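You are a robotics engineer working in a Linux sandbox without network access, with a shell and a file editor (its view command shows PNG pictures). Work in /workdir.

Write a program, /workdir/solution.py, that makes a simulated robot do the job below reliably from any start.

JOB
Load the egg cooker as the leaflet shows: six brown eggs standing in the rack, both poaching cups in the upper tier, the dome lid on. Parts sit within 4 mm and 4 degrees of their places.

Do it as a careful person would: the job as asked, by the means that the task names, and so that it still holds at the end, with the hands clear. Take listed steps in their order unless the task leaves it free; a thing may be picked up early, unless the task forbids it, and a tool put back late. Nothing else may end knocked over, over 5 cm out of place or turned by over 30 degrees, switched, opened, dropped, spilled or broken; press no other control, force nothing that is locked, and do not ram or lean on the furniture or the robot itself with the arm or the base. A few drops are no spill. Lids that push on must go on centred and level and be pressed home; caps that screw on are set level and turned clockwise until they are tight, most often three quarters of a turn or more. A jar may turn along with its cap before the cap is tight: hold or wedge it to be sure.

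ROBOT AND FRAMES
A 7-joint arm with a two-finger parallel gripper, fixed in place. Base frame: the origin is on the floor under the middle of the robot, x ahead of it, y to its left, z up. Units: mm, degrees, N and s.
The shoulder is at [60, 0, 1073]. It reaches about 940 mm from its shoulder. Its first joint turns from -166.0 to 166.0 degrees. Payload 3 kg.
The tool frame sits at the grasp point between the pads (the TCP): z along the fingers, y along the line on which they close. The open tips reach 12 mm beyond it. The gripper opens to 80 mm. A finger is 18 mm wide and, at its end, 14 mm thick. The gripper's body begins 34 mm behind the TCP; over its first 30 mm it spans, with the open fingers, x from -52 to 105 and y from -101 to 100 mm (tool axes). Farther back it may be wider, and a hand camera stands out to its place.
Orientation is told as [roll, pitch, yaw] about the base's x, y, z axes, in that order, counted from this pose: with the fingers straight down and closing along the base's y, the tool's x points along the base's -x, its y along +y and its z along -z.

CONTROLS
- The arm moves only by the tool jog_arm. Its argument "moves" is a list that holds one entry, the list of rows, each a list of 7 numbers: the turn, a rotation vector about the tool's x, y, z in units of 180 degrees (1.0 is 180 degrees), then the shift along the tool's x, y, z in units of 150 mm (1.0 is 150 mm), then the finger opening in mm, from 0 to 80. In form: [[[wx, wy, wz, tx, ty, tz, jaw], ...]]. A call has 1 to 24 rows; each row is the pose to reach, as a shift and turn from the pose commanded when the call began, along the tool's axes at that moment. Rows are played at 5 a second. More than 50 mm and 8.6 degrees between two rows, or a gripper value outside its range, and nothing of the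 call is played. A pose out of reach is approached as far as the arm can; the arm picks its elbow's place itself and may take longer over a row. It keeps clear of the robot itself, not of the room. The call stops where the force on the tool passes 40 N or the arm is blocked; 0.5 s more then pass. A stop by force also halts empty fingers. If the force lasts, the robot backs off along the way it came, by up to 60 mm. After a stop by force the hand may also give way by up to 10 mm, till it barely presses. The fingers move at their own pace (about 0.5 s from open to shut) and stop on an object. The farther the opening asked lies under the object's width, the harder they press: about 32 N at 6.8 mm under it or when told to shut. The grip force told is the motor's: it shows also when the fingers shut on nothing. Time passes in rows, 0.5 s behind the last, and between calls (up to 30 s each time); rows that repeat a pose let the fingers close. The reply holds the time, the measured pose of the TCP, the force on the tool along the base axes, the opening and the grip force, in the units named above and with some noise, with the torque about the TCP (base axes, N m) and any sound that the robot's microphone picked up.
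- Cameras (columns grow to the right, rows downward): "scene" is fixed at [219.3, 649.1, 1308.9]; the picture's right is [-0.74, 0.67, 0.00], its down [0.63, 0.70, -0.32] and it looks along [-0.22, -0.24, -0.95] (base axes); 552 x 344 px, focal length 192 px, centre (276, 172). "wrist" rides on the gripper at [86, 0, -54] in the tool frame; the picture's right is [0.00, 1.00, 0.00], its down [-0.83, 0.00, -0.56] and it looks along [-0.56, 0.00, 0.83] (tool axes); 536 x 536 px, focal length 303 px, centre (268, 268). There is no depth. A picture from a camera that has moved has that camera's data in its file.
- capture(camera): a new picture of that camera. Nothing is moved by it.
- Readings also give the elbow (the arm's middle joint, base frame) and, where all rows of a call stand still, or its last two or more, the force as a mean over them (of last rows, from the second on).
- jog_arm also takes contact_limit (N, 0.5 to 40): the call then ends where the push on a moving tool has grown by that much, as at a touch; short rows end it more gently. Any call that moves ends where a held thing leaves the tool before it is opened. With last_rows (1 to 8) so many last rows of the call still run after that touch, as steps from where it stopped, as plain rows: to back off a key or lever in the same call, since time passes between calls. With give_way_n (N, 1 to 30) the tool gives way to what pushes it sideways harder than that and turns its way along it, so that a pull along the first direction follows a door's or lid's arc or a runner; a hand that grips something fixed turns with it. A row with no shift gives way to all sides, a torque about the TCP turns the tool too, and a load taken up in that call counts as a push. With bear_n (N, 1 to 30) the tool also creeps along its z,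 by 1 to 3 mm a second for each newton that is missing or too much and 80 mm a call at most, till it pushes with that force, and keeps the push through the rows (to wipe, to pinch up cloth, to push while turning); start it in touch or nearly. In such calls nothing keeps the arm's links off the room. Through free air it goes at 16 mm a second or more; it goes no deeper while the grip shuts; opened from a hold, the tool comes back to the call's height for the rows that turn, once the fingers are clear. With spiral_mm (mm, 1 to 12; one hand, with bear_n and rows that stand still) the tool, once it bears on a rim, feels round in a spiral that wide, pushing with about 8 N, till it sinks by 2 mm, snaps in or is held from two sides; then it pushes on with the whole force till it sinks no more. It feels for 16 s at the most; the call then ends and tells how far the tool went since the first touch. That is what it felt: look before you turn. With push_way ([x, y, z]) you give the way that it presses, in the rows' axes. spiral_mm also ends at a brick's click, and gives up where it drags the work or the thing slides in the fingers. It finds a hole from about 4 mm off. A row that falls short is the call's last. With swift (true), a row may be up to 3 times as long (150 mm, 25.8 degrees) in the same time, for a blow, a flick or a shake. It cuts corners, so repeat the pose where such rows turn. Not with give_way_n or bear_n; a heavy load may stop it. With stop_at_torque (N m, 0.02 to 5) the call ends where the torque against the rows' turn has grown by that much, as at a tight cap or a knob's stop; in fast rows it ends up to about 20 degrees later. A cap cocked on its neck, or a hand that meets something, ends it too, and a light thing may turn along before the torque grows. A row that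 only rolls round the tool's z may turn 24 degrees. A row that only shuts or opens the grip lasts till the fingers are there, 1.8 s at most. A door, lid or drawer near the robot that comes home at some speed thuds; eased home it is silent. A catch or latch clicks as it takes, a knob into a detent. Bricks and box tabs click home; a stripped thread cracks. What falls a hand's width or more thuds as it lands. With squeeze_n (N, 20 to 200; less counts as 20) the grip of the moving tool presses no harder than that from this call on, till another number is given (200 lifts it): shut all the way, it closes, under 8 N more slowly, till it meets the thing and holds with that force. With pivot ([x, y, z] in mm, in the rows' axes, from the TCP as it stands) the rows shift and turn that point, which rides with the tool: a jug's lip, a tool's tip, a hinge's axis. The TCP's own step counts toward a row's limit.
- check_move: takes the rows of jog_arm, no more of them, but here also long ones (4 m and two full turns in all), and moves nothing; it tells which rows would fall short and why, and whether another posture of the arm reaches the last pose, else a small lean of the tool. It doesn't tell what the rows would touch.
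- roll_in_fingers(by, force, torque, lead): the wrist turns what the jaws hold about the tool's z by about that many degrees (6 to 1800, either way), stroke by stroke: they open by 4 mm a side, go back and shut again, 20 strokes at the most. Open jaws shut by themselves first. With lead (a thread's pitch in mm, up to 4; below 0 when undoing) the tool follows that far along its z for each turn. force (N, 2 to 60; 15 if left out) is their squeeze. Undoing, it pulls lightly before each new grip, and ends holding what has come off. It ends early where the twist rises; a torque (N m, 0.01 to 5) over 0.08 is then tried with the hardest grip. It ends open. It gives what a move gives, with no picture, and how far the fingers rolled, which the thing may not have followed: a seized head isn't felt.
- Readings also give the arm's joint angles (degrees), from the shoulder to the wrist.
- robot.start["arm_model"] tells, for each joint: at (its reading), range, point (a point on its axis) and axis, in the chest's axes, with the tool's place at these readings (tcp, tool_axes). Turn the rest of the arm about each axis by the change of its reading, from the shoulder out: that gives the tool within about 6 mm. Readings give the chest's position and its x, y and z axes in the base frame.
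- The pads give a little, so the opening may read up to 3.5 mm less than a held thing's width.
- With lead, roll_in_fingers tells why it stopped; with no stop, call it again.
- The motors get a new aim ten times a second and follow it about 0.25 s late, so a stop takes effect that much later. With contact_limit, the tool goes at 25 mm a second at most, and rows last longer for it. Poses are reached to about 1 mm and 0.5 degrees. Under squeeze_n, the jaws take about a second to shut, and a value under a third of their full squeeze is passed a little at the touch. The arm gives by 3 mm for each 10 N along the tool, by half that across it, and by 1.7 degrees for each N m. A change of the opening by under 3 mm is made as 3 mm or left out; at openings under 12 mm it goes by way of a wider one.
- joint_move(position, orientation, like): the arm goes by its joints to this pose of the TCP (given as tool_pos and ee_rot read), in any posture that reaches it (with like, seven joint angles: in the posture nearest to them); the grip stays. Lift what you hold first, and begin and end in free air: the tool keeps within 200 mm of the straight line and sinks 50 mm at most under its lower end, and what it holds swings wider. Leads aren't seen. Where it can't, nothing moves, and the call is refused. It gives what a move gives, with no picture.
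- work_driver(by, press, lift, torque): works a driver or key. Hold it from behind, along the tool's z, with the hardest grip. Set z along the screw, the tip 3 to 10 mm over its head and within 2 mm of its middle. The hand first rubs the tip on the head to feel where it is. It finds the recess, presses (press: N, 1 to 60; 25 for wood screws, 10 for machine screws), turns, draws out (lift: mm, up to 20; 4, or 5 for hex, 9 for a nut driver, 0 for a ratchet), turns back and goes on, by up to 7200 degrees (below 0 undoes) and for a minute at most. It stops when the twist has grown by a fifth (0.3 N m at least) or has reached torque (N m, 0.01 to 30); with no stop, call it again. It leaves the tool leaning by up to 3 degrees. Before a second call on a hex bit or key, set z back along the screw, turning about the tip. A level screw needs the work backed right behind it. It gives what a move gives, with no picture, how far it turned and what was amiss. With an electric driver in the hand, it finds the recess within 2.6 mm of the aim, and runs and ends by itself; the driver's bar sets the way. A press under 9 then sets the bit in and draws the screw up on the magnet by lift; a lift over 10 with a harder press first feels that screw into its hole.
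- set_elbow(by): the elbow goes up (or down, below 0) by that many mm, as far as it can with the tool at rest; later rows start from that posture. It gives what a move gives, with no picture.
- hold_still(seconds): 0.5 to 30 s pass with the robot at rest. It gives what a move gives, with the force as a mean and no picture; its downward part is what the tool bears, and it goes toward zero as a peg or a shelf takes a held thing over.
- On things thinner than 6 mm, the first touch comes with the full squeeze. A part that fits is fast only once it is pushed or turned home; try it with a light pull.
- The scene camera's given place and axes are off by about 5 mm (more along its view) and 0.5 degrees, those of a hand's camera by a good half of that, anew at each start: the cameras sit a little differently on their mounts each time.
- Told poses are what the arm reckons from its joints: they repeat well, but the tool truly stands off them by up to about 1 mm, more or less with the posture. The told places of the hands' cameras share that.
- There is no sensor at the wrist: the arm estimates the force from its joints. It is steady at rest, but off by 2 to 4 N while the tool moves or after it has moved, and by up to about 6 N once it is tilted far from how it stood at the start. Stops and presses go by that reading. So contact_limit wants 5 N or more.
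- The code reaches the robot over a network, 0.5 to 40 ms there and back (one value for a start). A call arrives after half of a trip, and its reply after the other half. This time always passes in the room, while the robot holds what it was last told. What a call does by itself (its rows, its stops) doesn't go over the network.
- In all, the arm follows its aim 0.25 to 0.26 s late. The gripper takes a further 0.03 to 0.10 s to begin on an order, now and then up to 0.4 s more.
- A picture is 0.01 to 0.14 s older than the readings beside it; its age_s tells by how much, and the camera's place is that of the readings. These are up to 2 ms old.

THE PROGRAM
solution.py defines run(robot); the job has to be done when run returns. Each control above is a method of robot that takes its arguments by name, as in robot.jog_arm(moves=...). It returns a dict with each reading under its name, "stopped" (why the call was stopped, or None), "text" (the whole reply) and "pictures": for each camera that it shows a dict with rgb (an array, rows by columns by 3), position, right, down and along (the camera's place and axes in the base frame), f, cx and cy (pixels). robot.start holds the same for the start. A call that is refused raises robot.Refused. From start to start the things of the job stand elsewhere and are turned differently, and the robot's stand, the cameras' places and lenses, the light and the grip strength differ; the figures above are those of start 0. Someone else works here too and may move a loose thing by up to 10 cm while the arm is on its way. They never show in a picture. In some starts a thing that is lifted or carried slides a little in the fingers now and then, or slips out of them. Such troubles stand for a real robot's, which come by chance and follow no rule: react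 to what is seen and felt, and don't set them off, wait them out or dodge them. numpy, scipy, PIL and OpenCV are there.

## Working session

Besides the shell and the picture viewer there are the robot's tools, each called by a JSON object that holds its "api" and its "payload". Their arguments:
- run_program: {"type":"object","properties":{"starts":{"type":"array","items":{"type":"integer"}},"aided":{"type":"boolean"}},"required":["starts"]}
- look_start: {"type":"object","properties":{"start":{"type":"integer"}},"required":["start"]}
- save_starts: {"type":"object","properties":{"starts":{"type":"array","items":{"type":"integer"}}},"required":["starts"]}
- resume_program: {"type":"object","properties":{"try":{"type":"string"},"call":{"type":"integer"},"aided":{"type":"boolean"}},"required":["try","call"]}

Start 0 reads:
time_s: 0.0
tool_pos: [82.6, 479.4, 1050.9]
ee_rot: [0.0, 0.0, 0.0]
wrist_force: [0.0, 0.0, 0.0]
torque: [0.0, 0.0, 0.0]
finger_gap: 79.9
grip_force: 0.1
joint angles: [64.9, -11.0, 21.7, 133.3, 4.8, 57.0, 83.6]
elbow: [39.0, 27.1, 1398.1]
chest position: [0.0, 0.2, 1073.0]
chest axes: [[1.0, 0.0, 0.0], [0.0, 1.0, 0.0], [0.0, 0.0, 1.0]]
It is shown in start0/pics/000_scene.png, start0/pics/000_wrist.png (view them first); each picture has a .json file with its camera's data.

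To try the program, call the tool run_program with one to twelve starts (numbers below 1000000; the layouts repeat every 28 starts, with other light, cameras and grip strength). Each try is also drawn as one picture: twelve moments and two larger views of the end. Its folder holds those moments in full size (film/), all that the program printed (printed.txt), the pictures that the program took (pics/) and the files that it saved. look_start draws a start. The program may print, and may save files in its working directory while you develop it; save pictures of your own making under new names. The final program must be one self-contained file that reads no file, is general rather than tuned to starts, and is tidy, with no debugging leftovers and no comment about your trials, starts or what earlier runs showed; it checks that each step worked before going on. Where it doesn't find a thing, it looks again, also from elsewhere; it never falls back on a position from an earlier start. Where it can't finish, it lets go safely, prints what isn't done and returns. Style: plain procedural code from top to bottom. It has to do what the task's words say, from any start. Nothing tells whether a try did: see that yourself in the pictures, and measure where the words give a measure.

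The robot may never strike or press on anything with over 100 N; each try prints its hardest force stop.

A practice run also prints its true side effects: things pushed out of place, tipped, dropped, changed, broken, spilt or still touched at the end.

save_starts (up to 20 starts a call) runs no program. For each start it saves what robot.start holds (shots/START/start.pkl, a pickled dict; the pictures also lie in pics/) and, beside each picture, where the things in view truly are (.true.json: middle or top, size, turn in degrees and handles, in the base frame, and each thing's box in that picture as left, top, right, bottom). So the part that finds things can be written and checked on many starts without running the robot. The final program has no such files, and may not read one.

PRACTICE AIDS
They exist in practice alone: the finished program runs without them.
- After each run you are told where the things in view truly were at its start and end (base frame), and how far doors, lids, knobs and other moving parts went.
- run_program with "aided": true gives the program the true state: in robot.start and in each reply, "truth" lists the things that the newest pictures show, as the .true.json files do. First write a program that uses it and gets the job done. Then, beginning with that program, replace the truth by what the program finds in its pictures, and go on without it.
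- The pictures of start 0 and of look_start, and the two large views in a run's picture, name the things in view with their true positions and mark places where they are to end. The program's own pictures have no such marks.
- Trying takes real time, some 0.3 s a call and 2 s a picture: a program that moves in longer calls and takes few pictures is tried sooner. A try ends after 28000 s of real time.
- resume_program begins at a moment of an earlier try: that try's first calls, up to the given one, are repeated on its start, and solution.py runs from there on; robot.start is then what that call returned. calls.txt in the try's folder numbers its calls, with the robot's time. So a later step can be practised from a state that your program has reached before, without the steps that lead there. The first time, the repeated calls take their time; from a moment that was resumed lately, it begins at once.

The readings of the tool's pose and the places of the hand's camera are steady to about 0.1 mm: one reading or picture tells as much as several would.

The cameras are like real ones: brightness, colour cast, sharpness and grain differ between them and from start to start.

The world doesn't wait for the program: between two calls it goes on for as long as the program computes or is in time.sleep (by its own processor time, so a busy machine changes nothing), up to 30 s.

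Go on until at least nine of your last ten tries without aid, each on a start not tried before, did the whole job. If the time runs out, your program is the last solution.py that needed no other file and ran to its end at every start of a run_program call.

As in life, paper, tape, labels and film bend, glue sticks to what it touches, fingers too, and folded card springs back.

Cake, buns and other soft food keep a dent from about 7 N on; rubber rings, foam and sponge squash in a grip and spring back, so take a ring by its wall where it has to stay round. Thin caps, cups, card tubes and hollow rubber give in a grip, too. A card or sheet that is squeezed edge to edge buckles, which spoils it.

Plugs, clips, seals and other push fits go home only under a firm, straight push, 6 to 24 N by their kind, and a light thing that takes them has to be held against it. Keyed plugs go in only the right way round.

```bash
cd /workdir; ls -laR . | head -50; cat start0/pics/*.json; nproc; free -g; python3 -c "import cv2, scipy, numpy; print(cv2.__version__, scipy.__version__, numpy.__version__)"
```

```text
.:
total 16
drwxr-xr-x  4 agent agent 4096 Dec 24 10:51 .
drwxr-xr-x 22 root  root  4096 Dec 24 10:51 ..
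drwxr-xr-x  2 agent agent 4096 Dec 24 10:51 pics
drwxr-xr-x  3 agent agent 4096 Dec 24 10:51 start0

./pics:
total 8
drwxr-xr-x 2 agent agent 4096 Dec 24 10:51 .
drwxr-xr-x 4 agent agent 4096 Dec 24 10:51 ..

./start0:
total 12
drwxr-xr-x 3 agent agent 4096 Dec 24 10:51 .
drwxr-xr-x 4 agent agent 4096 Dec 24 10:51 ..
drwxr-xr-x 2 agent agent 4096 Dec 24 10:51 pics

./start0/pics:
total 772
drwxr-xr-x 2 agent agent   4096 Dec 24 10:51 .
drwxr-xr-x 3 agent agent   4096 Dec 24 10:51 ..
-rw-r--r-- 1 agent agent    196 Jan  1  1970 000_scene.json
-rw-r--r-- 1 agent agent 329902 Jan  1  1970 000_scene.png
-rw-r--r-- 1 agent agent    192 Jan  1  1970 000_wrist.json
-rw-r--r-- 1 agent agent 440707 Jan  1  1970 000_wrist.png
{"position": [219.3, 649.1, 1308.9], "right": [-0.7441, 0.6681, 0.0], "down": [0.6325, 0.7045, -0.3221], "along": [-0.2152, -0.2397, -0.9467], "f": 192.0, "cx": 276.0, "cy": 172.0, "age_s": 0.055}{"position": [-4.6, 479.0, 1105.4], "right": [0.0002, 1.0, 0.0008], "down": [0.8273, -0.0006, 0.5617], "along": [0.5617, 0.0005, -0.8273], "f": 302.7, "cx": 268.0, "cy": 268.0, "age_s": 0.023}2
               total        used        free      shared  buff/cache   available
Mem:               3           0           3           0           0           3
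Swap:              0           0           0
4.12.0 1.16.1 2.3.5
```

View /workdir/start0/pics/000_scene.png

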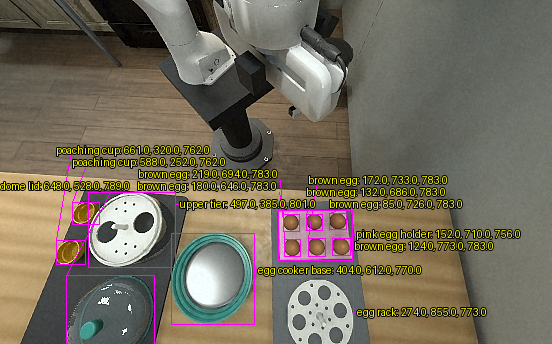

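View /workdir/start0/pics/000_wrist.png

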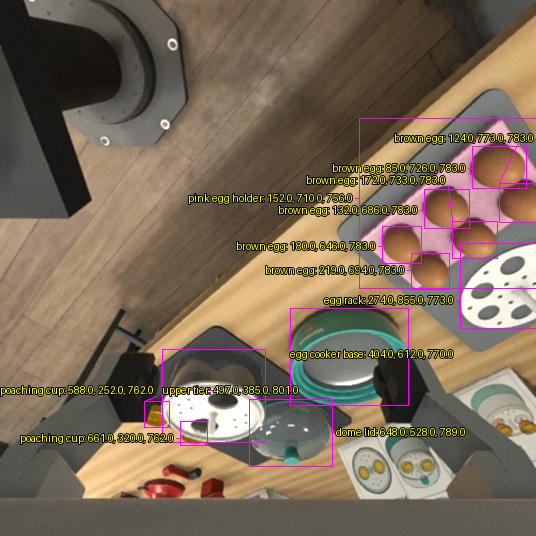

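{"api": "save_starts", "payload": {"starts": [0,1,2,3,4,5,6,7,8,9,10,11,12,13]}}

```text
shots/0: start.pkl, pics/000_scene.true.json, pics/000_wrist.true.json
shots/1: start.pkl, pics/000_scene.true.json, pics/000_wrist.true.json
shots/2: start.pkl, pics/000_scene.true.json, pics/000_wrist.true.json
shots/3: start.pkl, pics/000_scene.true.json, pics/000_wrist.true.json
shots/4: start.pkl, pics/000_scene.true.json, pics/000_wrist.true.json
shots/5: start.pkl, pics/000_scene.true.json, pics/000_wrist.true.json
shots/6: start.pkl, pics/000_scene.true.json, pics/000_wrist.true.json
shots/7: start.pkl, pics/000_scene.true.json, pics/000_wrist.true.json
shots/8: start.pkl, pics/000_scene.true.json, pics/000_wrist.true.json
shots/9: start.pkl, pics/000_scene.true.json, pics/000_wrist.true.json
shots/10: start.pkl, pics/000_scene.true.json, pics/000_wrist.true.json
shots/11: start.pkl, pics/000_scene.true.json, pics/000_wrist.true.json
shots/12: start.pkl, pics/000_scene.true.json, pics/000_wrist.true.json
shots/13: start.pkl, pics/000_scene.true.json, pics/000_wrist.true.json
```

{"api": "look_start", "payload": {"start": 1}}

```text
time_s: 0.0
tool_pos: [75.0, 414.5, 1021.3]
ee_rot: [-0.1, 0.0, 0.0]
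wrist_force: [0.0, 0.0, 0.0]
torque: [0.0, 0.0, 0.0]
finger_gap: 79.9
grip_force: 0.1
joint angles: [69.7, -20.4, 17.9, 147.1, 7.7, 52.7, 81.9]
elbow: [24.0, -25.0, 1397.0]
chest position: [0.1, 0.2, 1073.1]
chest axes: [[1.0, 0.0, 0.0], [0.0, 1.0, 0.0], [0.0, 0.0, 1.0]]
pictures: runs/002_start1/pics/000_scene.png, runs/002_start1/pics/000_wrist.png
```

```bash
cd /workdir; ls -R shots/0 runs; cat shots/0/pics/000_scene.true.json; echo; python3 -c "
import pickle
d=pickle.load(open('shots/0/start.pkl','rb'))
for k,v in d.items():
    if k!='pictures': print(k,':',v)
print({k:{a:(b if a!='rgb' else b.shape) for a,b in v.items()} for k,v in d['pictures'].items()})
"
```

```text
runs:
002_start1

runs/002_start1:
pics

runs/002_start1/pics:
000_scene.json
000_scene.png
000_wrist.json
000_wrist.png

shots/0:
pics
start.pkl

shots/0/pics:
000_scene.json
000_scene.png
000_scene.true.json
000_wrist.json
000_wrist.png
000_wrist.true.json
{"time_s": 0.0, "things": [{"name": "egg cooker base", "centre": [404.0, 612.0, 770.0], "size": [191.0, 191.0, 60.0], "yaw": -44.0, "tilt": 0, "foot_top_z": [740.0, 800.0], "box": [171, 233, 254, 324]}, {"name": "egg rack", "centre": [274.0, 855.0, 773.0], "size": [160.0, 160.0, 51.0], "yaw": -28.0, "tilt": 0, "foot_top_z": [748.0, 799.0], "box": [287, 279, 353, 344]}, {"name": "brown egg", "centre": [85.0, 726.0, 783.0], "size": [42.0, 42.0, 56.0], "yaw": -41.0, "tilt": 2, "foot_top_z": [754.0, 812.0], "box": [329, 213, 346, 229]}, {"name": "brown egg", "centre": [132.0, 686.0, 783.0], "size": [42.0, 42.0, 56.0], "yaw": -41.0, "tilt": 2, "foot_top_z": [754.0, 812.0], "box": [306, 214, 322, 230]}, {"name": "brown egg", "centre": [180.0, 646.0, 783.0], "size": [42.0, 42.0, 56.0], "yaw": -41.0, "tilt": 2, "foot_top_z": [754.0, 812.0], "box": [283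, 214, 299, 231]}, {"name": "brown egg", "centre": [124.0, 773.0, 783.0], "size": [42.0, 42.0, 56.0], "yaw": -41.0, "tilt": 2, "foot_top_z": [754.0, 812.0], "box": [332, 238, 350, 255]}, {"name": "brown egg", "centre": [172.0, 733.0, 783.0], "size": [42.0, 42.0, 56.0], "yaw": -41.0, "tilt": 2, "foot_top_z": [754.0, 812.0], "box": [308, 238, 325, 256]}, {"name": "brown egg", "centre": [219.0, 694.0, 783.0], "size": [42.0, 42.0, 56.0], "yaw": -41.0, "tilt": 2, "foot_top_z": [754.0, 812.0], "box": [284, 239, 300, 256]}, {"name": "upper tier", "centre": [497.0, 385.0, 801.0], "size": [176.0, 176.0, 107.0], "yaw": -27.0, "tilt": 0, "foot_top_z": [748.0, 855.0], "box": [88, 192, 175, 267]}, {"name": "poaching cup", "centre": [588.0, 252.0, 762.0], "size": [58.0, 58.0, 29.0], "yaw": -47.0, "tilt": 0, "foot_top_z": [748.0, 777.0], "box": [72, 202, 99, 224]}, {"name": "poaching cup", "centre": [661.0, 320.0, 762.0], "size": [58.0, 58.0, 29.0], "yaw": -47.0, "tilt": 0, "foot_top_z": [748.0, 777.0], "box": [56, 240, 85, 264]}, {"name": "dome lid", "centre": [648.0, 528.0, 789.0], "size": [176.0, 176.0, 82.0], "yaw": -47.0, "tilt": 0, "foot_top_z": [748.0, 830.0], "box": [66, 275, 154, 344]}, {"name": "pink egg holder", "centre": [152.0, 710.0, 756.0], "size": [188.0, 124.0, 16.0], "yaw": -40.0, "tilt": 0, "foot_top_z": [748.0, 764.0], "box": [278, 210, 352, 260]}]}
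stopped : None
text : time_s: 0.0
tool_pos: [82.6, 479.4, 1050.9]
ee_rot: [0.0, 0.0, 0.0]
wrist_force: [0.0, 0.0, 0.0]
torque: [0.0, 0.0, 0.0]
finger_gap: 79.9
grip_force: 0.1
joint angles: [64.9, -11.0, 21.7, 133.3, 4.8, 57.0, 83.6]
elbow: [39.0, 27.1, 1398.1]
chest position: [0.0, 0.2, 1073.0]
chest axes: [[1.0, 0.0, 0.0], [0.0, 1.0, 0.0], [0.0, 0.0, 1.0]]
time_s : 0.0
tool_pos : [82.6, 479.4, 1050.9]
ee_rot : [0.0, 0.0, 0.0]
wrist_force : [0.0, 0.0, 0.0]
torque : [0.0, 0.0, 0.0]
finger_gap : 79.9
grip_force : 0.1
joint angles : [64.9, -11.0, 21.7, 133.3, 4.8, 57.0, 83.6]
elbow : [39.0, 27.1, 1398.1]
chest position : [0.0, 0.2, 1073.0]
chest axes : [[1.0, 0.0, 0.0], [0.0, 1.0, 0.0], [0.0, 0.0, 1.0]]
arm_model : {'at': [64.88, -11.0, 21.7, 133.31, 4.82, 56.98, 83.6], 'range': [[-164.0, 164.0], [-99.0, 99.0], [-164.0, 164.0], [6.0, 174.0], [-164.0, 164.0], [-33.0, 179.0], [-209.0, 119.0]], 'point': [[60.0, 0.0, 0.0], [60.0, 0.0, 0.0], [34.4, -54.6, 310.2], [38.7, 26.5, 324.8], [72.8, 391.9, 184.7], [72.8, 391.9, 184.7], [82.6, 479.4, 77.8]], 'axis': [[0.0, 0.0, 1.0], [-0.9054, 0.4245, 0.0], [-0.081, -0.1727, 0.9816], [-0.9953, 0.0657, -0.0705], [0.0936, 0.8336, -0.5444], [-0.9938, 0.1116, -0.0001], [0.0001, 0.0006, -1.0]], 'slides': [False, False, False, False, False, False, False], 'tcp': [82.6, 479.4, -22.2], 'tool_axes': [[-1.0, 0.0002, -0.0001], [0.0002, 1.0, 0.0006], [0.0001, 0.0006, -1.0]]}
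{'scene': {'position': array([ 219.3,  649.1, 1308.9]), 'right': array([-0.7441,  0.6681,  0.    ]), 'down': array([ 0.6325,  0.7045, -0.3221]), 'along': array([-0.2152, -0.2397, -0.9467]), 'f': 192.0, 'cx': 276.0, 'cy': 172.0, 'age_s': 0.055, 'rgb': (344, 552, 3)}, 'wrist': {'position': array([  -4.6,  479. , 1105.4]), 'right': array([2.e-04, 1.e+00, 8.e-04]), 'down': array([ 8.273e-01, -6.000e-04,  5.617e-01]), 'along': array([ 5.617e-01,  5.000e-04, -8.273e-01]), 'f': 302.7, 'cx': 268.0, 'cy': 268.0, 'age_s': 0.023, 'rgb': (536, 536, 3)}}
```

View /workdir/runs/002_start1/pics/000_scene.png

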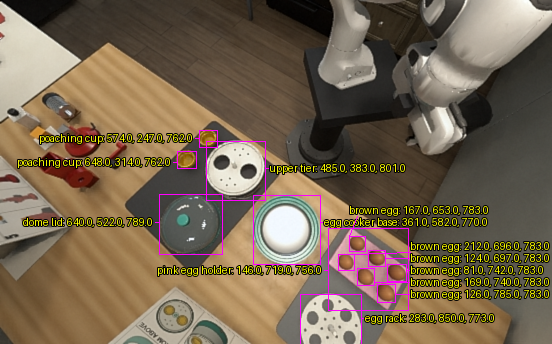

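View /workdir/runs/002_start1/pics/000_wrist.png

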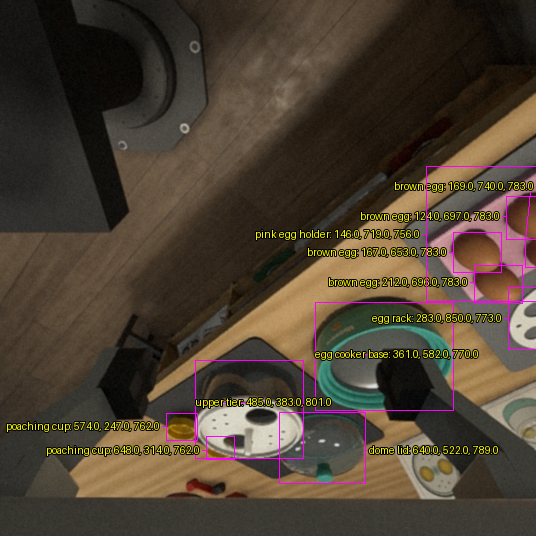

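{"api": "save_starts", "payload": {"starts": [14,15,16,17,18,19,20,21,22,23,24,25,26,27]}}

```text
shots/14: start.pkl, pics/000_scene.true.json, pics/000_wrist.true.json
shots/15: start.pkl, pics/000_scene.true.json, pics/000_wrist.true.json
shots/16: start.pkl, pics/000_scene.true.json, pics/000_wrist.true.json
shots/17: start.pkl, pics/000_scene.true.json, pics/000_wrist.true.json
shots/18: start.pkl, pics/000_scene.true.json, pics/000_wrist.true.json
shots/19: start.pkl, pics/000_scene.true.json, pics/000_wrist.true.json
shots/20: start.pkl, pics/000_scene.true.json, pics/000_wrist.true.json
shots/21: start.pkl, pics/000_scene.true.json, pics/000_wrist.true.json
shots/22: start.pkl, pics/000_scene.true.json, pics/000_wrist.true.json
shots/23: start.pkl, pics/000_scene.true.json, pics/000_wrist.true.json
shots/24: start.pkl, pics/000_scene.true.json, pics/000_wrist.true.json
shots/25: start.pkl, pics/000_scene.true.json, pics/000_wrist.true.json
shots/26: start.pkl, pics/000_scene.true.json, pics/000_wrist.true.json
shots/27: start.pkl, pics/000_scene.true.json, pics/000_wrist.true.json
```

```bash
cd /workdir; mkdir -p dev; cat > dev/overview.py <<'E'
import pickle, json, numpy as np, cv2
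ims=[];ws=[]
for s in range(28):
    d=pickle.load(open(f'shots/{s}/start.pkl','rb'))
    t=json.load(open(f'shots/{s}/pics/000_scene.true.json'))['things']
    t2=json.load(open(f'shots/{s}/pics/000_wrist.true.json'))['things']
    p=d['pictures']['scene']
    print(s,'tool',d['tool_pos'],d['ee_rot'],'chest',d['chest position'],'cam',p['position'],p['f'],p['rgb'].shape,d['pictures']['wrist']['f'],d['pictures']['wrist']['rgb'].shape)
    seen=set()
    o=[]
    for x in t+t2:
        k=(x['name'],tuple(x['centre']))
        if k in seen: continue
        seen.add(k)
        if x['name']=='brown egg':
            continue
        o.append(f"{x['name'].split()[-1]} {[int(c) for c in x['centre']]} y{int(x['yaw'])} s{[int(c) for c in x['size']]}")
    print('    ','; '.join(o), 'eggs',sum(k[0]=='brown egg' for k in seen), {tuple(x['size']) for x in t if x['name']=='brown egg'})
    im=cv2.resize(p['rgb'][:,:,::-1],(552,344)).copy()
    cv2.putText(im,str(s),(5,20),0,0.7,(0,255,255),2)
    ims.append(im)
for k in range(3):
    g=ims[k*12:(k+1)*12]
    while len(g)%3: g.append(np.zeros_like(ims[0]))
    cv2.imwrite(f'dev/ov{k}.png',np.vstack([np.hstack(g[i:i+3]) for i in range(0,len(g),3)]))
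E
python3 dev/overview.py
```

```text
0 tool [82.6, 479.4, 1050.9] [0.0, 0.0, 0.0] chest [0.0, 0.2, 1073.0] cam [ 219.3  649.1 1308.9] 192.0 (344, 552, 3) 302.7 (536, 536, 3)
     base [404, 612, 770] y-44 s[191, 191, 60]; rack [274, 855, 773] y-28 s[160, 160, 51]; tier [497, 385, 801] y-27 s[176, 176, 107]; cup [588, 252, 762] y-47 s[58, 58, 29]; cup [661, 320, 762] y-47 s[58, 58, 29]; lid [648, 528, 789] y-47 s[176, 176, 82]; holder [152, 710, 756] y-40 s[188, 124, 16] eggs 6 {(42.0, 42.0, 56.0)}
1 tool [75.0, 414.5, 1021.3] [-0.1, 0.0, 0.0] chest [0.1, 0.2, 1073.1] cam [ 399.8  648.8 1468.9] 227.6 (344, 552, 3) 302.7 (536, 536, 3)
     base [361, 582, 770] y-42 s[191, 191, 60]; rack [283, 850, 773] y-34 s[160, 160, 51]; tier [485, 383, 801] y-28 s[176, 176, 107]; cup [574, 247, 762] y-48 s[58, 58, 29]; cup [648, 314, 762] y-48 s[58, 58, 29]; lid [640, 522, 789] y-48 s[176, 176, 82]; holder [146, 719, 756] y-46 s[188, 124, 16] eggs 6 {(42.0, 42.0, 56.0)}
2 tool [411.1, 380.3, 1022.8] [0.0, 0.0, -0.1] chest [-0.0, 0.1, 1073.1] cam [ 399.8  649.4 1468.7] 249.5 (344, 552, 3) 302.7 (536, 536, 3)
     base [408, 613, 770] y-38 s[191, 191, 60]; rack [274, 834, 773] y-35 s[160, 160, 51]; tier [510, 365, 801] y-22 s[176, 176, 107]; cup [612, 239, 762] y-42 s[58, 58, 29]; cup [679, 313, 762] y-42 s[58, 58, 29]; lid [650, 519, 789] y-42 s[176, 176, 82]; board [621, 406, 744] y-42 s[316, 406, 8] eggs 6 {(42.0, 42.0, 56.0)}
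3 tool [70.7, 386.4, 1036.7] [0.1, 0.1, 0.0] chest [-0.0, 0.0, 1073.1] cam [ 399.7  648.  1469.2] 184.4 (344, 552, 3) 302.7 (536, 536, 3)
     base [378, 590, 770] y-44 s[191, 191, 60]; rack [297, 855, 773] y-34 s[160, 160, 51]; tier [508, 357, 801] y-19 s[176, 176, 107]; cup [618, 237, 762] y-39 s[58, 58, 29]; cup [680, 315, 762] y-39 s[58, 58, 29]; lid [638, 519, 789] y-39 s[176, 176, 82]; holder [161, 723, 756] y-46 s[188, 124, 16] eggs 6 {(42.0, 42.0, 56.0)}
4 tool [396.4, 328.5, 1070.7] [0.0, 0.0, 0.0] chest [-0.1, 0.0, 1072.9] cam [ 220.6  649.2 1468.8] 206.5 (344, 552, 3) 302.7 (536, 536, 3)
     base [385, 612, 770] y-45 s[191, 191, 60]; rack [277, 855, 773] y-28 s[160, 160, 51]; tier [491, 390, 801] y-25 s[176, 176, 107]; cup [587, 260, 762] y-45 s[58, 58, 29]; cup [657, 331, 762] y-45 s[58, 58, 29]; lid [637, 539, 789] y-45 s[176, 176, 82]; board [604, 427, 744] y-45 s[316, 406, 8] eggs 6 {(42.0, 42.0, 56.0)}
5 tool [59.1, 421.9, 1053.8] [0.0, 0.0, 0.0] chest [-0.1, 0.0, 1073.0] cam [ 220.9  500.3 1468.8] 184.4 (344, 552, 3) 302.7 (536, 536, 3)
     base [385, 612, 770] y-45 s[191, 191, 60]; rack [286, 845, 773] y-39 s[160, 160, 51]; tier [482, 397, 801] y-28 s[176, 176, 107]; cup [570, 261, 762] y-48 s[58, 58, 29]; cup [645, 327, 762] y-48 s[58, 58, 29]; lid [638, 535, 789] y-48 s[176, 176, 82]; holder [139, 725, 756] y-51 s[188, 124, 16] eggs 6 {(42.0, 42.0, 56.0)}
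6 tool [-18.6, 478.9, 1053.6] [0.0, 0.0, 0.0] chest [0.2, 0.1, 1072.8] cam [ 220.   500.5 1468.7] 246.0 (344, 552, 3) 302.7 (536, 536, 3)
     base [349, 583, 770] y-42 s[191, 191, 60]; rack [276, 846, 773] y-36 s[160, 160, 51]; tier [483, 382, 801] y-28 s[176, 176, 107]; cup [570, 246, 762] y-48 s[58, 58, 29]; cup [645, 312, 762] y-48 s[58, 58, 29]; lid [638, 520, 789] y-48 s[176, 176, 82]; holder [135, 719, 756] y-48 s[188, 124, 16] eggs 6 {(42.0, 42.0, 56.0)}
7 tool [269.8, 427.5, 1011.8] [0.0, 0.1, -0.1] chest [-0.2, 0.1, 1073.0] cam [ 399.8  500.  1308.6] 206.7 (344, 552, 3) 302.7 (536, 536, 3)
     base [361, 585, 770] y-34 s[191, 191, 60]; rack [260, 859, 773] y-31 s[160, 160, 51]; tier [516, 349, 801] y-23 s[176, 176, 107]; cup [616, 222, 762] y-43 s[58, 58, 29]; cup [685, 295, 762] y-43 s[58, 58, 29]; lid [658, 501, 789] y-43 s[176, 176, 82]; holder [132, 720, 756] y-43 s[188, 124, 16]; board [628, 389, 744] y-43 s[316, 406, 8] eggs 6 {(42.0, 42.0, 56.0)}
8 tool [72.2, 410.2, 1088.7] [0.1, 0.1, -0.3] chest [0.1, 0.0, 1072.9] cam [ 399.3  500.3 1468.7] 208.9 (344, 552, 3) 302.7 (536, 536, 3)
     base [357, 601, 770] y-44 s[191, 191, 60]; rack [260, 864, 773] y-27 s[160, 160, 51]; tier [475, 376, 801] y-24 s[176, 176, 107]; cup [572, 247, 762] y-44 s[58, 58, 29]; cup [642, 319, 762] y-44 s[58, 58, 29]; lid [620, 526, 789] y-44 s[176, 176, 82] eggs 6 {(42.0, 42.0, 56.0)}
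9 tool [397.2, 278.2, 1057.2] [0.0, 0.0, 0.0] chest [0.1, 0.1, 1073.0] cam [  50.2  499.8 1468.6] 184.4 (344, 552, 3) 302.7 (536, 536, 3)
     base [358, 577, 770] y-42 s[191, 191, 60]; rack [270, 840, 773] y-35 s[160, 160, 51]; tier [490, 376, 801] y-22 s[176, 176, 107]; cup [592, 250, 762] y-42 s[58, 58, 29]; cup [659, 325, 762] y-42 s[58, 58, 29]; lid [630, 531, 789] y-42 s[176, 176, 82]; board [602, 417, 744] y-42 s[316, 406, 8] eggs 6 {(42.0, 42.0, 56.0)}
10 tool [198.3, 406.6, 1068.2] [-0.1, 0.0, 0.0] chest [-0.0, 0.1, 1073.1] cam [ 398.9  499.1 1309. ] 204.3 (344, 552, 3) 302.7 (536, 536, 3)
     base [414, 620, 770] y-28 s[191, 191, 60]; rack [268, 851, 773] y-34 s[160, 160, 51]; tier [515, 356, 801] y-25 s[176, 176, 107]; cup [611, 225, 762] y-45 s[58, 58, 29]; cup [681, 296, 762] y-45 s[58, 58, 29]; lid [661, 503, 789] y-45 s[176, 176, 82]; holder [131, 719, 756] y-46 s[188, 124, 16] eggs 6 {(42.0, 42.0, 56.0)}
11 tool [43.4, 497.4, 1038.7] [0.1, 0.1, 0.0] chest [-0.0, -0.1, 1072.9] cam [ 399.5  500.2 1468.7] 194.9 (344, 552, 3) 302.7 (536, 536, 3)
     base [393, 603, 770] y-42 s[191, 191, 60]; rack [281, 835, 773] y-37 s[160, 160, 51]; tier [502, 366, 801] y-24 s[176, 176, 107]; cup [599, 237, 762] y-44 s[58, 58, 29]; cup [669, 309, 762] y-44 s[58, 58, 29]; lid [647, 516, 789] y-44 s[176, 176, 82]; holder [139, 710, 756] y-49 s[188, 124, 16]; board [214, 775, 744] y-49 s[226, 376, 8] eggs 6 {(42.0, 42.0, 56.0)}
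12 tool [-19.6, 408.4, 1029.4] [0.0, 0.0, 0.0] chest [0.1, -0.0, 1073.0] cam [ 399.5  648.1 1469.2] 191.6 (344, 552, 3) 302.7 (536, 536, 3)
     base [403, 590, 770] y-26 s[191, 191, 60]; rack [269, 858, 773] y-32 s[160, 160, 51]; tier [522, 359, 801] y-28 s[176, 176, 107]; cup [611, 224, 762] y-48 s[58, 58, 29]; cup [685, 291, 762] y-48 s[58, 58, 29]; lid [675, 499, 789] y-48 s[176, 176, 82]; holder [136, 723, 756] y-44 s[188, 124, 16] eggs 6 {(42.0, 42.0, 56.0)}
13 tool [406.3, 265.4, 1006.6] [0.0, 0.0, 0.0] chest [0.0, -0.1, 1073.0] cam [  50.8  648.8 1468.9] 248.0 (344, 552, 3) 302.7 (536, 536, 3)
     base [396, 630, 770] y-57 s[191, 191, 60]; rack [268, 851, 773] y-35 s[160, 160, 51]; tier [501, 387, 801] y-28 s[176, 176, 107]; cup [590, 252, 762] y-48 s[58, 58, 29]; cup [664, 319, 762] y-48 s[58, 58, 29]; lid [656, 526, 789] y-48 s[176, 176, 82]; board [616, 417, 744] y-48 s[316, 406, 8] eggs 6 {(42.0, 42.0, 56.0)}
14 tool [57.9, 390.2, 999.2] [0.0, 0.0, 0.0] chest [0.1, -0.1, 1072.8] cam [ 398.9  649.3 1468.9] 274.6 (344, 552, 3) 302.7 (536, 536, 3)
     base [347, 600, 770] y-50 s[191, 191, 60]; rack [260, 850, 773] y-34 s[160, 160, 51]; tier [492, 384, 801] y-28 s[176, 176, 107]; cup [581, 248, 762] y-48 s[58, 58, 29]; cup [655, 315, 762] y-48 s[58, 58, 29]; lid [647, 523, 789] y-48 s[176, 176, 82]; holder [123, 719, 756] y-46 s[188, 124, 16] eggs 6 {(42.0, 42.0, 56.0)}
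15 tool [-74.6, 386.4, 1000.8] [-0.1, 0.2, -0.1] chest [0.1, -0.1, 1073.1] cam [ 220.   500.7 1468.7] 215.9 (344, 552, 3) 302.7 (536, 536, 3)
     base [361, 604, 770] y-55 s[191, 191, 60]; rack [257, 859, 773] y-32 s[160, 160, 51]; tier [494, 391, 801] y-28 s[176, 176, 107]; cup [584, 255, 762] y-48 s[58, 58, 29]; cup [658, 323, 762] y-48 s[58, 58, 29]; lid [648, 531, 789] y-48 s[176, 176, 82] eggs 6 {(42.0, 42.0, 56.0)}
16 tool [136.1, 454.1, 1074.3] [0.0, 0.0, 0.0] chest [-0.1, -0.1, 1073.1] cam [ 399.6  499.6 1468.7] 225.6 (344, 552, 3) 302.7 (536, 536, 3)
     base [361, 577, 770] y-50 s[191, 191, 60]; rack [275, 839, 773] y-30 s[160, 160, 51]; tier [503, 369, 801] y-24 s[176, 176, 107]; cup [601, 239, 762] y-44 s[58, 58, 29]; cup [670, 311, 762] y-44 s[58, 58, 29]; lid [648, 518, 789] y-44 s[176, 176, 82]; holder [148, 698, 756] y-42 s[188, 124, 16] eggs 6 {(42.0, 42.0, 56.0)}
17 tool [467.0, 131.6, 1001.8] [0.0, 0.0, 0.0] chest [0.0, 0.0, 1073.1] cam [ 220.   648.8 1468.8] 207.8 (344, 552, 3) 302.7 (536, 536, 3)
     base [404, 631, 770] y-50 s[191, 191, 60]; rack [268, 844, 773] y-32 s[160, 160, 51]; tier [491, 368, 801] y-24 s[176, 176, 107]; cup [587, 238, 762] y-44 s[58, 58, 29]; cup [657, 309, 762] y-44 s[58, 58, 29]; lid [636, 516, 789] y-44 s[176, 176, 82]; board [604, 404, 744] y-44 s[316, 406, 8] eggs 6 {(42.0, 42.0, 56.0)}
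18 tool [-38.2, 399.6, 995.7] [0.1, 0.0, 0.1] chest [-0.1, -0.0, 1073.0] cam [ 219.7  649.3 1308.8] 184.4 (344, 552, 3) 302.7 (536, 536, 3)
     base [385, 599, 770] y-44 s[191, 191, 60]; rack [275, 848, 773] y-33 s[160, 160, 51]; tier [497, 389, 801] y-30 s[176, 176, 107]; cup [580, 250, 762] y-50 s[58, 58, 29]; cup [657, 314, 762] y-50 s[58, 58, 29]; lid [656, 522, 789] y-50 s[176, 176, 82]; holder [140, 715, 756] y-45 s[188, 124, 16] eggs 6 {(42.0, 42.0, 56.0)}
19 tool [438.6, 304.0, 1040.0] [0.0, 0.0, 0.0] chest [0.0, -0.1, 1073.1] cam [ 400.1  649.5 1468.7] 190.9 (344, 552, 3) 302.7 (536, 536, 3)
     base [362, 586, 770] y-37 s[191, 191, 60]; rack [276, 850, 773] y-32 s[160, 160, 51]; tier [499, 376, 801] y-27 s[176, 176, 107]; cup [588, 241, 762] y-47 s[58, 58, 29]; cup [662, 309, 762] y-47 s[58, 58, 29]; lid [652, 517, 789] y-47 s[176, 176, 82]; board [613, 407, 744] y-47 s[316, 406, 8] eggs 6 {(42.0, 42.0, 56.0)}
20 tool [397.0, 286.2, 1014.7] [-0.1, 0.0, 0.0] chest [0.1, -0.2, 1073.0] cam [ 221.1  650.  1468.9] 206.8 (344, 552, 3) 302.7 (536, 536, 3)
     base [408, 620, 770] y-44 s[191, 191, 60]; rack [277, 846, 773] y-36 s[160, 160, 51]; tier [495, 365, 801] y-21 s[176, 176, 107]; cup [599, 241, 762] y-41 s[58, 58, 29]; cup [664, 316, 762] y-41 s[58, 58, 29]; lid [632, 521, 789] y-41 s[176, 176, 82]; board [605, 408, 744] y-41 s[316, 406, 8] eggs 6 {(42.0, 42.0, 56.0)}
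21 tool [458.8, 298.0, 1064.4] [0.0, 0.0, 0.0] chest [-0.1, -0.1, 1072.9] cam [  52.   651.2 1469.6] 184.4 (344, 552, 3) 302.7 (536, 536, 3)
     base [386, 599, 770] y-47 s[191, 191, 60]; rack [280, 852, 773] y-34 s[160, 160, 51]; tier [506, 363, 801] y-27 s[176, 176, 107]; cup [596, 228, 762] y-47 s[58, 58, 29]; cup [670, 297, 762] y-47 s[58, 58, 29]; lid [658, 504, 789] y-47 s[176, 176, 82]; board [620, 394, 744] y-47 s[316, 406, 8] eggs 6 {(42.0, 42.0, 56.0)}
22 tool [498.6, 232.6, 1092.9] [0.0, 0.1, -0.1] chest [-0.1, -0.0, 1072.9] cam [ 220.9  499.8 1468.8] 216.1 (344, 552, 3) 302.7 (536, 536, 3)
     base [388, 604, 770] y-53 s[191, 191, 60]; rack [281, 858, 773] y-37 s[160, 160, 51]; tier [516, 366, 801] y-25 s[176, 176, 107]; cup [612, 236, 762] y-45 s[58, 58, 29]; cup [683, 307, 762] y-45 s[58, 58, 29]; lid [663, 514, 789] y-45 s[176, 176, 82]; board [629, 402, 744] y-45 s[316, 406, 8] eggs 6 {(42.0, 42.0, 56.0)}
23 tool [235.5, 399.7, 1102.9] [0.0, 0.0, 0.0] chest [-0.1, -0.0, 1072.9] cam [ 398.8  498.7 1309.1] 184.4 (344, 552, 3) 302.7 (536, 536, 3)
     base [362, 572, 770] y-49 s[191, 191, 60]; rack [273, 852, 773] y-29 s[160, 160, 51]; tier [503, 386, 801] y-24 s[176, 176, 107]; cup [601, 257, 762] y-44 s[58, 58, 29]; cup [670, 329, 762] y-44 s[58, 58, 29]; lid [647, 535, 789] y-44 s[176, 176, 82] eggs 6 {(42.0, 42.0, 56.0)}
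24 tool [-52.4, 409.6, 1073.4] [0.0, 0.0, 0.0] chest [-0.1, 0.2, 1073.1] cam [ 399.1  500.  1468.7] 184.4 (344, 552, 3) 302.7 (536, 536, 3)
     base [376, 583, 770] y-48 s[191, 191, 60]; rack [279, 857, 773] y-28 s[160, 160, 51]; tier [500, 373, 801] y-27 s[176, 176, 107]; cup [591, 239, 762] y-47 s[58, 58, 29]; cup [664, 307, 762] y-47 s[58, 58, 29]; lid [652, 515, 789] y-47 s[176, 176, 82] eggs 6 {(42.0, 42.0, 56.0)}
25 tool [9.1, 488.4, 1090.8] [0.0, 0.0, 0.0] chest [0.2, -0.1, 1073.0] cam [ 399.   499.3 1468.9] 247.6 (344, 552, 3) 302.7 (536, 536, 3)
     base [360, 590, 770] y-48 s[191, 191, 60]; rack [272, 847, 773] y-32 s[160, 160, 51]; tier [514, 369, 801] y-24 s[176, 176, 107]; cup [611, 239, 762] y-44 s[58, 58, 29]; cup [681, 311, 762] y-44 s[58, 58, 29]; lid [660, 518, 789] y-44 s[176, 176, 82]; holder [141, 710, 756] y-44 s[188, 124, 16] eggs 6 {(42.0, 42.0, 56.0)}
26 tool [244.5, 380.5, 1030.7] [0.0, 0.0, 0.0] chest [0.0, 0.1, 1073.0] cam [ 220.8  649.9 1468.7] 267.9 (344, 552, 3) 302.7 (536, 536, 3)
     base [389, 598, 770] y-51 s[191, 191, 60]; rack [271, 853, 773] y-28 s[160, 160, 51]; tier [507, 373, 801] y-23 s[176, 176, 107]; cup [606, 245, 762] y-43 s[58, 58, 29]; cup [675, 318, 762] y-43 s[58, 58, 29]; lid [650, 525, 789] y-43 s[176, 176, 82]; holder [149, 708, 756] y-40 s[188, 124, 16] eggs 6 {(42.0, 42.0, 56.0)}
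27 tool [32.6, 385.6, 1093.8] [0.0, 0.0, -0.1] chest [-0.0, 0.0, 1073.1] cam [  50.2  648.6 1468.9] 235.2 (344, 552, 3) 302.7 (536, 536, 3)
     base [385, 612, 770] y-45 s[191, 191, 60]; rack [280, 847, 773] y-30 s[160, 160, 51]; tier [475, 389, 801] y-28 s[176, 176, 107]; cup [564, 253, 762] y-48 s[58, 58, 29]; cup [638, 321, 762] y-48 s[58, 58, 29]; lid [629, 528, 789] y-48 s[176, 176, 82] eggs 6 {(42.0, 42.0, 56.0)}
```

View /workdir/dev/ov0.png

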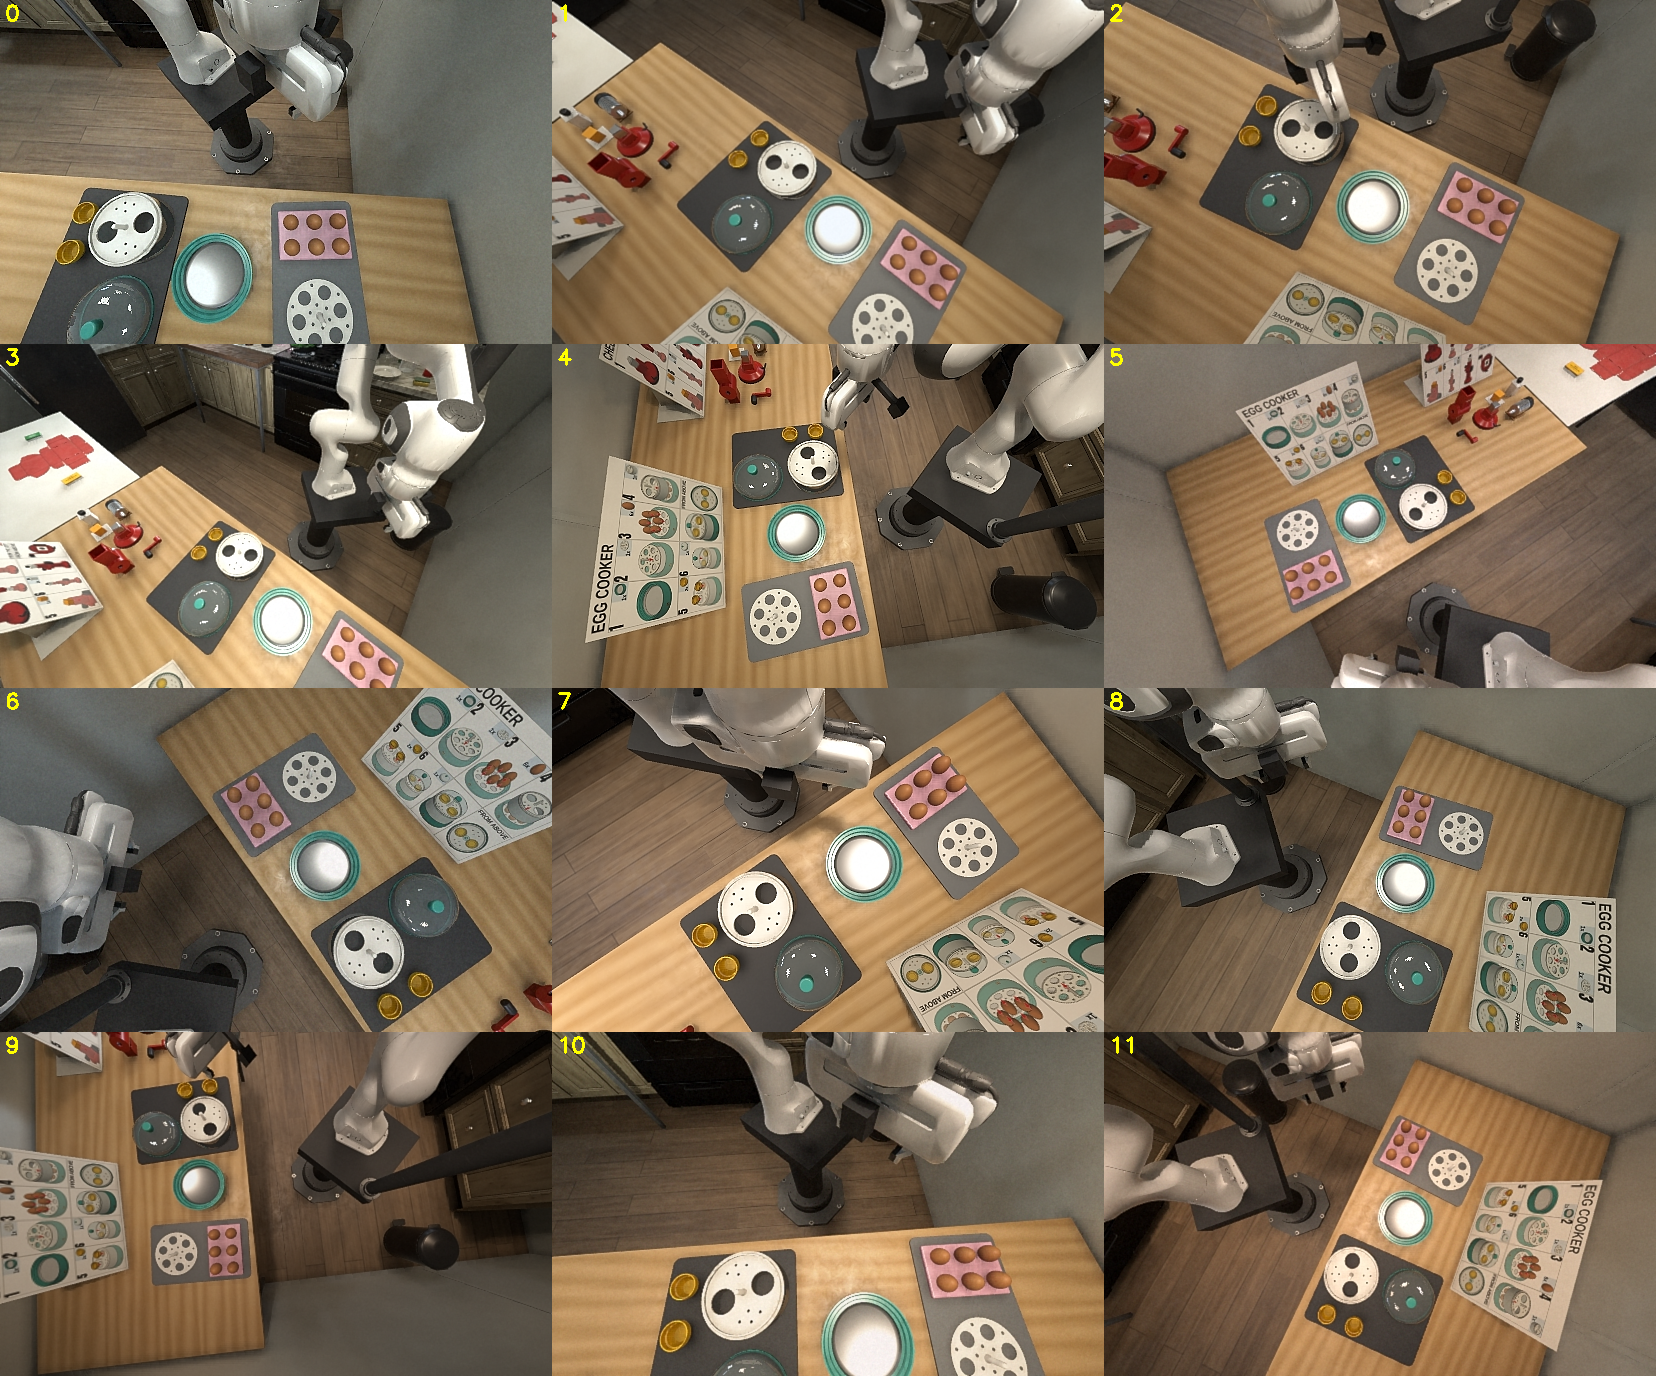

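```bash
cd /workdir; cat > dev/motion.py <<'E'
import numpy as np, cv2
from scipy.spatial.transform import Rotation as Rot
R0=np.diag([-1.,1.,-1.])
def ori(rpy): return Rot.from_euler('xyz',rpy,degrees=True).as_matrix()@R0
class S: pass
def init(robot):
    S.robot=robot; S.last=robot.start; S.jaw=80.
def pose(): return np.array(S.last['tool_pos'],float), ori(S.last['ee_rot'])
def go(p,R=None,jaw=None,step=45.,hold=0,**kw):
    p0,Ra=pose()
    if R is None: R=Ra
    if jaw is not None: S.jaw=jaw
    p=np.array(p,float)
    while True:
        p0,Ra=pose()
        w=Rot.from_matrix(Ra.T@R).as_rotvec(degrees=True); t=Ra.T@(p-p0)
        n=max(1,int(np.ceil(max(np.linalg.norm(t)/step,np.linalg.norm(w)/8))))
        m=min(n,24-hold)
        rows=[[*(w*k/n/180),*(t*k/n/150),S.jaw] for k in range(1,m+1)]
        rows+= [rows[-1]]*hold
        S.last=S.robot.jog_arm(moves=[[[float(x) for x in r] for r in rows]],**kw)
        if S.last['stopped'] or m==n: break
    print('go',np.round(p,1),'->',S.last['tool_pos'],S.last['ee_rot'],'F',S.last['wrist_force'],'gap',S.last['finger_gap'],S.last['grip_force'],S.last['stopped'],S.last['joint angles'])
    return S.last
CAM=np.array([86,0,-54.]); AL=np.array([-0.5617,0,0.8273])
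def look_pose(target,dist,yaw,tilt):
    # tilt: angle of the view from straight down, towards yaw
    R=Rot.from_euler('z',yaw,degrees=True).as_matrix()@Rot.from_euler('y',34.2-tilt,degrees=True).as_matrix()@R0
    c=np.array(target)-dist*(R@AL)
    return c-R@CAM,R
E
cat dev/motion.py > solution.py; cat >> solution.py <<'E'
def run(robot):
    init(robot)
    go([300,500,1100],ori([0,0,45]))
    print(S.last['text']); print(S.last.keys()); print(S.last['pictures'].keys())
    r=robot.capture(camera='wrist'); print(r['text'])
    for tgt,d,yaw,tilt in [([600,830,860],330,45,55),([540,890,900],200,45,55),([680,750,900],200,45,55),([520,860,810],200,45,55),([650,730,810],200,45,55),
        ([404,612,780],220,45,10),([404,612,780],220,45,40),([274,855,770],220,60,20),([152,710,780],220,60,10),([497,385,820],220,45,10),([497,385,820],220,0,45),([620,286,770],170,20,20),([648,528,800],220,40,20)]:
        p,R=look_pose(tgt,d,yaw,tilt)
        go(p,R)
        robot.capture(camera='wrist')
E
```

```text
(no output)
```

{"api": "run_program", "payload": {"starts": [0], "aided": true}}

```text
start 0: the program ran to its end; ended at 31 s after 28 calls; force stops 0; side effects: none; picture: runs/004_start0/film.png
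truly, at the start (base frame, mm): egg cooker base middle [404.0, 612.0, 770.0], turned -44.0 degrees; egg rack middle [274.0, 855.0, 773.0], turned -28.0 degrees; brown egg middle [85.0, 726.0, 783.0], turned -41.0 degrees; brown egg middle [132.0, 686.0, 783.0], turned -41.0 degrees; brown egg middle [180.0, 646.0, 783.0], turned -41.0 degrees; brown egg middle [124.0, 773.0, 783.0], turned -41.0 degrees; brown egg middle [172.0, 733.0, 783.0], turned -41.0 degrees; brown egg middle [219.0, 694.0, 783.0], turned -41.0 degrees; upper tier middle [497.0, 385.0, 801.0], turned -27.0 degrees; poaching cup middle [588.0, 252.0, 762.0], turned -47.0 degrees; poaching cup middle [661.0, 320.0, 762.0], turned -47.0 degrees; dome lid middle [648.0, 528.0, 789.0], turned -47.0 degrees; pink egg holder middle [152.0, 710.0, 756.0], turned -40.0 degrees
truly, at the end (base frame, mm): egg cooker base middle [404.0, 612.0, 770.0], turned -44.0 degrees; egg rack middle [274.0, 855.0, 773.0], turned -28.0 degrees; brown egg middle [85.0, 726.0, 783.0], turned -41.0 degrees; brown egg middle [132.0, 686.0, 783.0], turned -41.0 degrees; brown egg middle [180.0, 646.0, 783.0], turned -41.0 degrees; brown egg middle [124.0, 773.0, 783.0], turned -41.0 degrees; brown egg middle [172.0, 733.0, 783.0], turned -41.0 degrees; brown egg middle [219.0, 694.0, 783.0], turned -41.0 degrees; upper tier middle [497.0, 385.0, 801.0], turned -27.0 degrees; poaching cup middle [588.0, 252.0, 762.0], turned -47.0 degrees; poaching cup middle [661.0, 320.0, 762.0], turned -47.0 degrees; dome lid middle [648.0, 528.0, 789.0], turned -47.0 degrees; black cutting board middle [611.0, 417.0, 744.0], turned -47.0 degrees; egg cooker leaflet middle [683.0, 862.0, 873.0], turned -42.0 degrees
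orce: [1.2, 1.3, 0.4]
torque: [0.07, 0.03, 0.08]
finger_gap: 79.9
grip_force: 0.1
joint angles: [55.5, 0.1, 9.0, 114.0, -0.2, 66.0, 19.6]
elbow: [96.1, 74.9, 1388.8]
joints allow a turn about the tool's z of: [90.0, -220.0]
chest position: [0.0, 0.2, 1073.0]
chest axes: [[1.0, 0.0, 0.0], [0.0, 1.0, 0.0], [0.0, 0.0, 1.0]]
dict_keys(['stopped', 'text', 'time_s', 'tool_pos', 'ee_rot', 'wrist_force', 'torque', 'finger_gap', 'grip_force', 'joint angles', 'elbow', "joints allow a turn about the tool's z of", 'chest position', 'chest axes', 'truth', 'pictures'])
dict_keys([])
taken
go [ 479.3  709.3 1029.5] -> [480.1, 708.5, 1030.3] [0.3, -20.7, 44.8] F [-0.8, 0.2, -0.4] gap 79.9 0.0 None [57.8, 44.6, 3.8, 64.3, -9.9, 51.5, 20.0]
go [494.6 844.6 994.8] -> [484.4, 753.6, 1019.0] [0.3, -21.0, 44.9] F [-0.7, 0.5, -0.4] gap 79.9 0.0 None [60.8, 65.3, 3.1, 29.1, -9.3, 65.5, 19.0]
go [634.6 704.6 994.8] -> [493.3, 749.1, 1017.0] [0.3, -21.0, 44.8] F [-1.0, -0.3, 0.9] gap 79.9 0.1 None [60.3, 67.9, 2.7, 24.7, -8.5, 67.3, 17.9]
go [474.6 814.6 904.8] -> [491.7, 750.6, 1012.5] [0.3, -21.1, 44.8] F [-0.1, -0.1, -0.6] gap 79.9 0.2 None [60.5, 69.6, 2.7, 22.4, -8.7, 67.8, 18.0]
go [604.6 684.6 904.8] -> [604.1, 684.0, 903.6] [-0.3, -20.6, 45.3] F [-0.4, 0.8, 0.6] gap 79.9 0.0 None [52.5, 75.5, -2.0, 27.4, -1.1, 56.6, 7.6]
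go [416.9 624.9 912.2] -> [437.0, 629.8, 912.0] [0.3, 19.0, 45.0] F [0.6, 1.2, 0.9] gap 79.9 0.0 None [57.3, 73.2, 2.0, 21.6, 2.6, 103.6, 13.4]
go [368.4 576.4 903.6] -> [368.9, 576.6, 903.9] [0.1, -5.8, 45.2] F [-0.6, 0.1, 0.3] gap 79.9 0.1 None [116.0, 50.0, -63.0, 104.5, 53.5, 54.6, -14.1]
go [271.5 850.6 903.3] -> [309.7, 741.7, 901.7] [-0.8, 6.2, 54.3] F [0.1, 0.0, 0.5] gap 79.9 0.0 None [80.3, 73.6, -33.6, 28.0, 32.7, 89.0, 10.7]
go [161.1 725.8 912.2] -> [246.4, 733.4, 906.4] [-0.6, 13.4, 56.2] F [1.1, 1.3, 1.1] gap 79.9 0.2 None [78.5, 70.2, -13.1, 28.9, 15.6, 94.6, 15.8]
go [509.9 397.9 952.2] -> [510.4, 397.9, 951.8] [0.3, 24.3, 45.2] F [-0.3, 1.8, 2.3] gap 79.9 0.0 None [63.3, 33.8, -26.8, 89.4, 11.7, 84.6, -11.4]
go [436.1 385.  938.7] -> [436.4, 385.4, 939.0] [-0.1, -11.2, -0.2] F [-0.2, 0.2, 0.1] gap 79.9 0.0 None [84.7, 8.3, -37.7, 134.2, -6.3, 31.9, 53.0]
go [631.3 290.1 856.3] -> [631.2, 291.3, 856.5] [0.0, 14.3, 20.3] F [2.1, 0.8, 1.2] gap 79.9 0.0 None [49.1, 42.6, -27.5, 91.4, 21.5, 66.0, -6.2]
go [644.2 524.8 933.3] -> [640.8, 474.9, 916.2] [0.0, 14.3, 35.9] F [0.7, 1.5, 1.6] gap 79.9 0.1 None [43.0, 71.7, -15.6, 24.8, 15.1, 98.7, 0.6]
```

```bash
cd /workdir; ls runs/004_start0 runs/004_start0/pics; cat > dev/mont.py <<'E'
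import sys,cv2,numpy as np
out,cols,sc=sys.argv[1],int(sys.argv[2]),float(sys.argv[3])
ims=[]
for f in sys.argv[4:]:
    im=cv2.imread(f); im=cv2.resize(im,None,fx=sc,fy=sc,interpolation=cv2.INTER_CUBIC if sc>1 else cv2.INTER_AREA)
    cv2.putText(im,f.split('/')[-1][:-4],(5,18),0,0.55,(0,255,255),1); ims.append(im)
h=max(i.shape[0] for i in ims);w=max(i.shape[1] for i in ims)
ims=[cv2.copyMakeBorder(i,0,h-i.shape[0],0,w-i.shape[1],0) for i in ims]
while len(ims)%cols: ims.append(np.zeros_like(ims[0]))
cv2.imwrite(out,np.vstack([np.hstack(ims[i:i+cols]) for i in range(0,len(ims),cols)]))
E
python3 dev/mont.py dev/m.png 3 1 $(ls runs/004_start0/pics/*wrist.png | sed -n 2,7p);python3 dev/mont.py dev/m2.png 3 1 $(ls runs/004_start0/pics/*wrist.png | sed -n 8,16p)
```

```text
runs/004_start0:
calls.txt
film
film.png
pics
printed.txt
solution.py

runs/004_start0/pics:
000_scene.json
000_scene.png
000_wrist.json
000_wrist.png
002_wrist.json
002_wrist.png
005_wrist.json
005_wrist.png
007_wrist.json
007_wrist.png
009_wrist.json
009_wrist.png
011_wrist.json
011_wrist.png
014_wrist.json
014_wrist.png
016_wrist.json
016_wrist.png
019_wrist.json
019_wrist.png
021_wrist.json
021_wrist.png
023_wrist.json
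023_wrist.png
026_wrist.json
026_wrist.png
028_wrist.json
028_wrist.png
030_wrist.json
030_wrist.png
033_wrist.json
033_wrist.png
```

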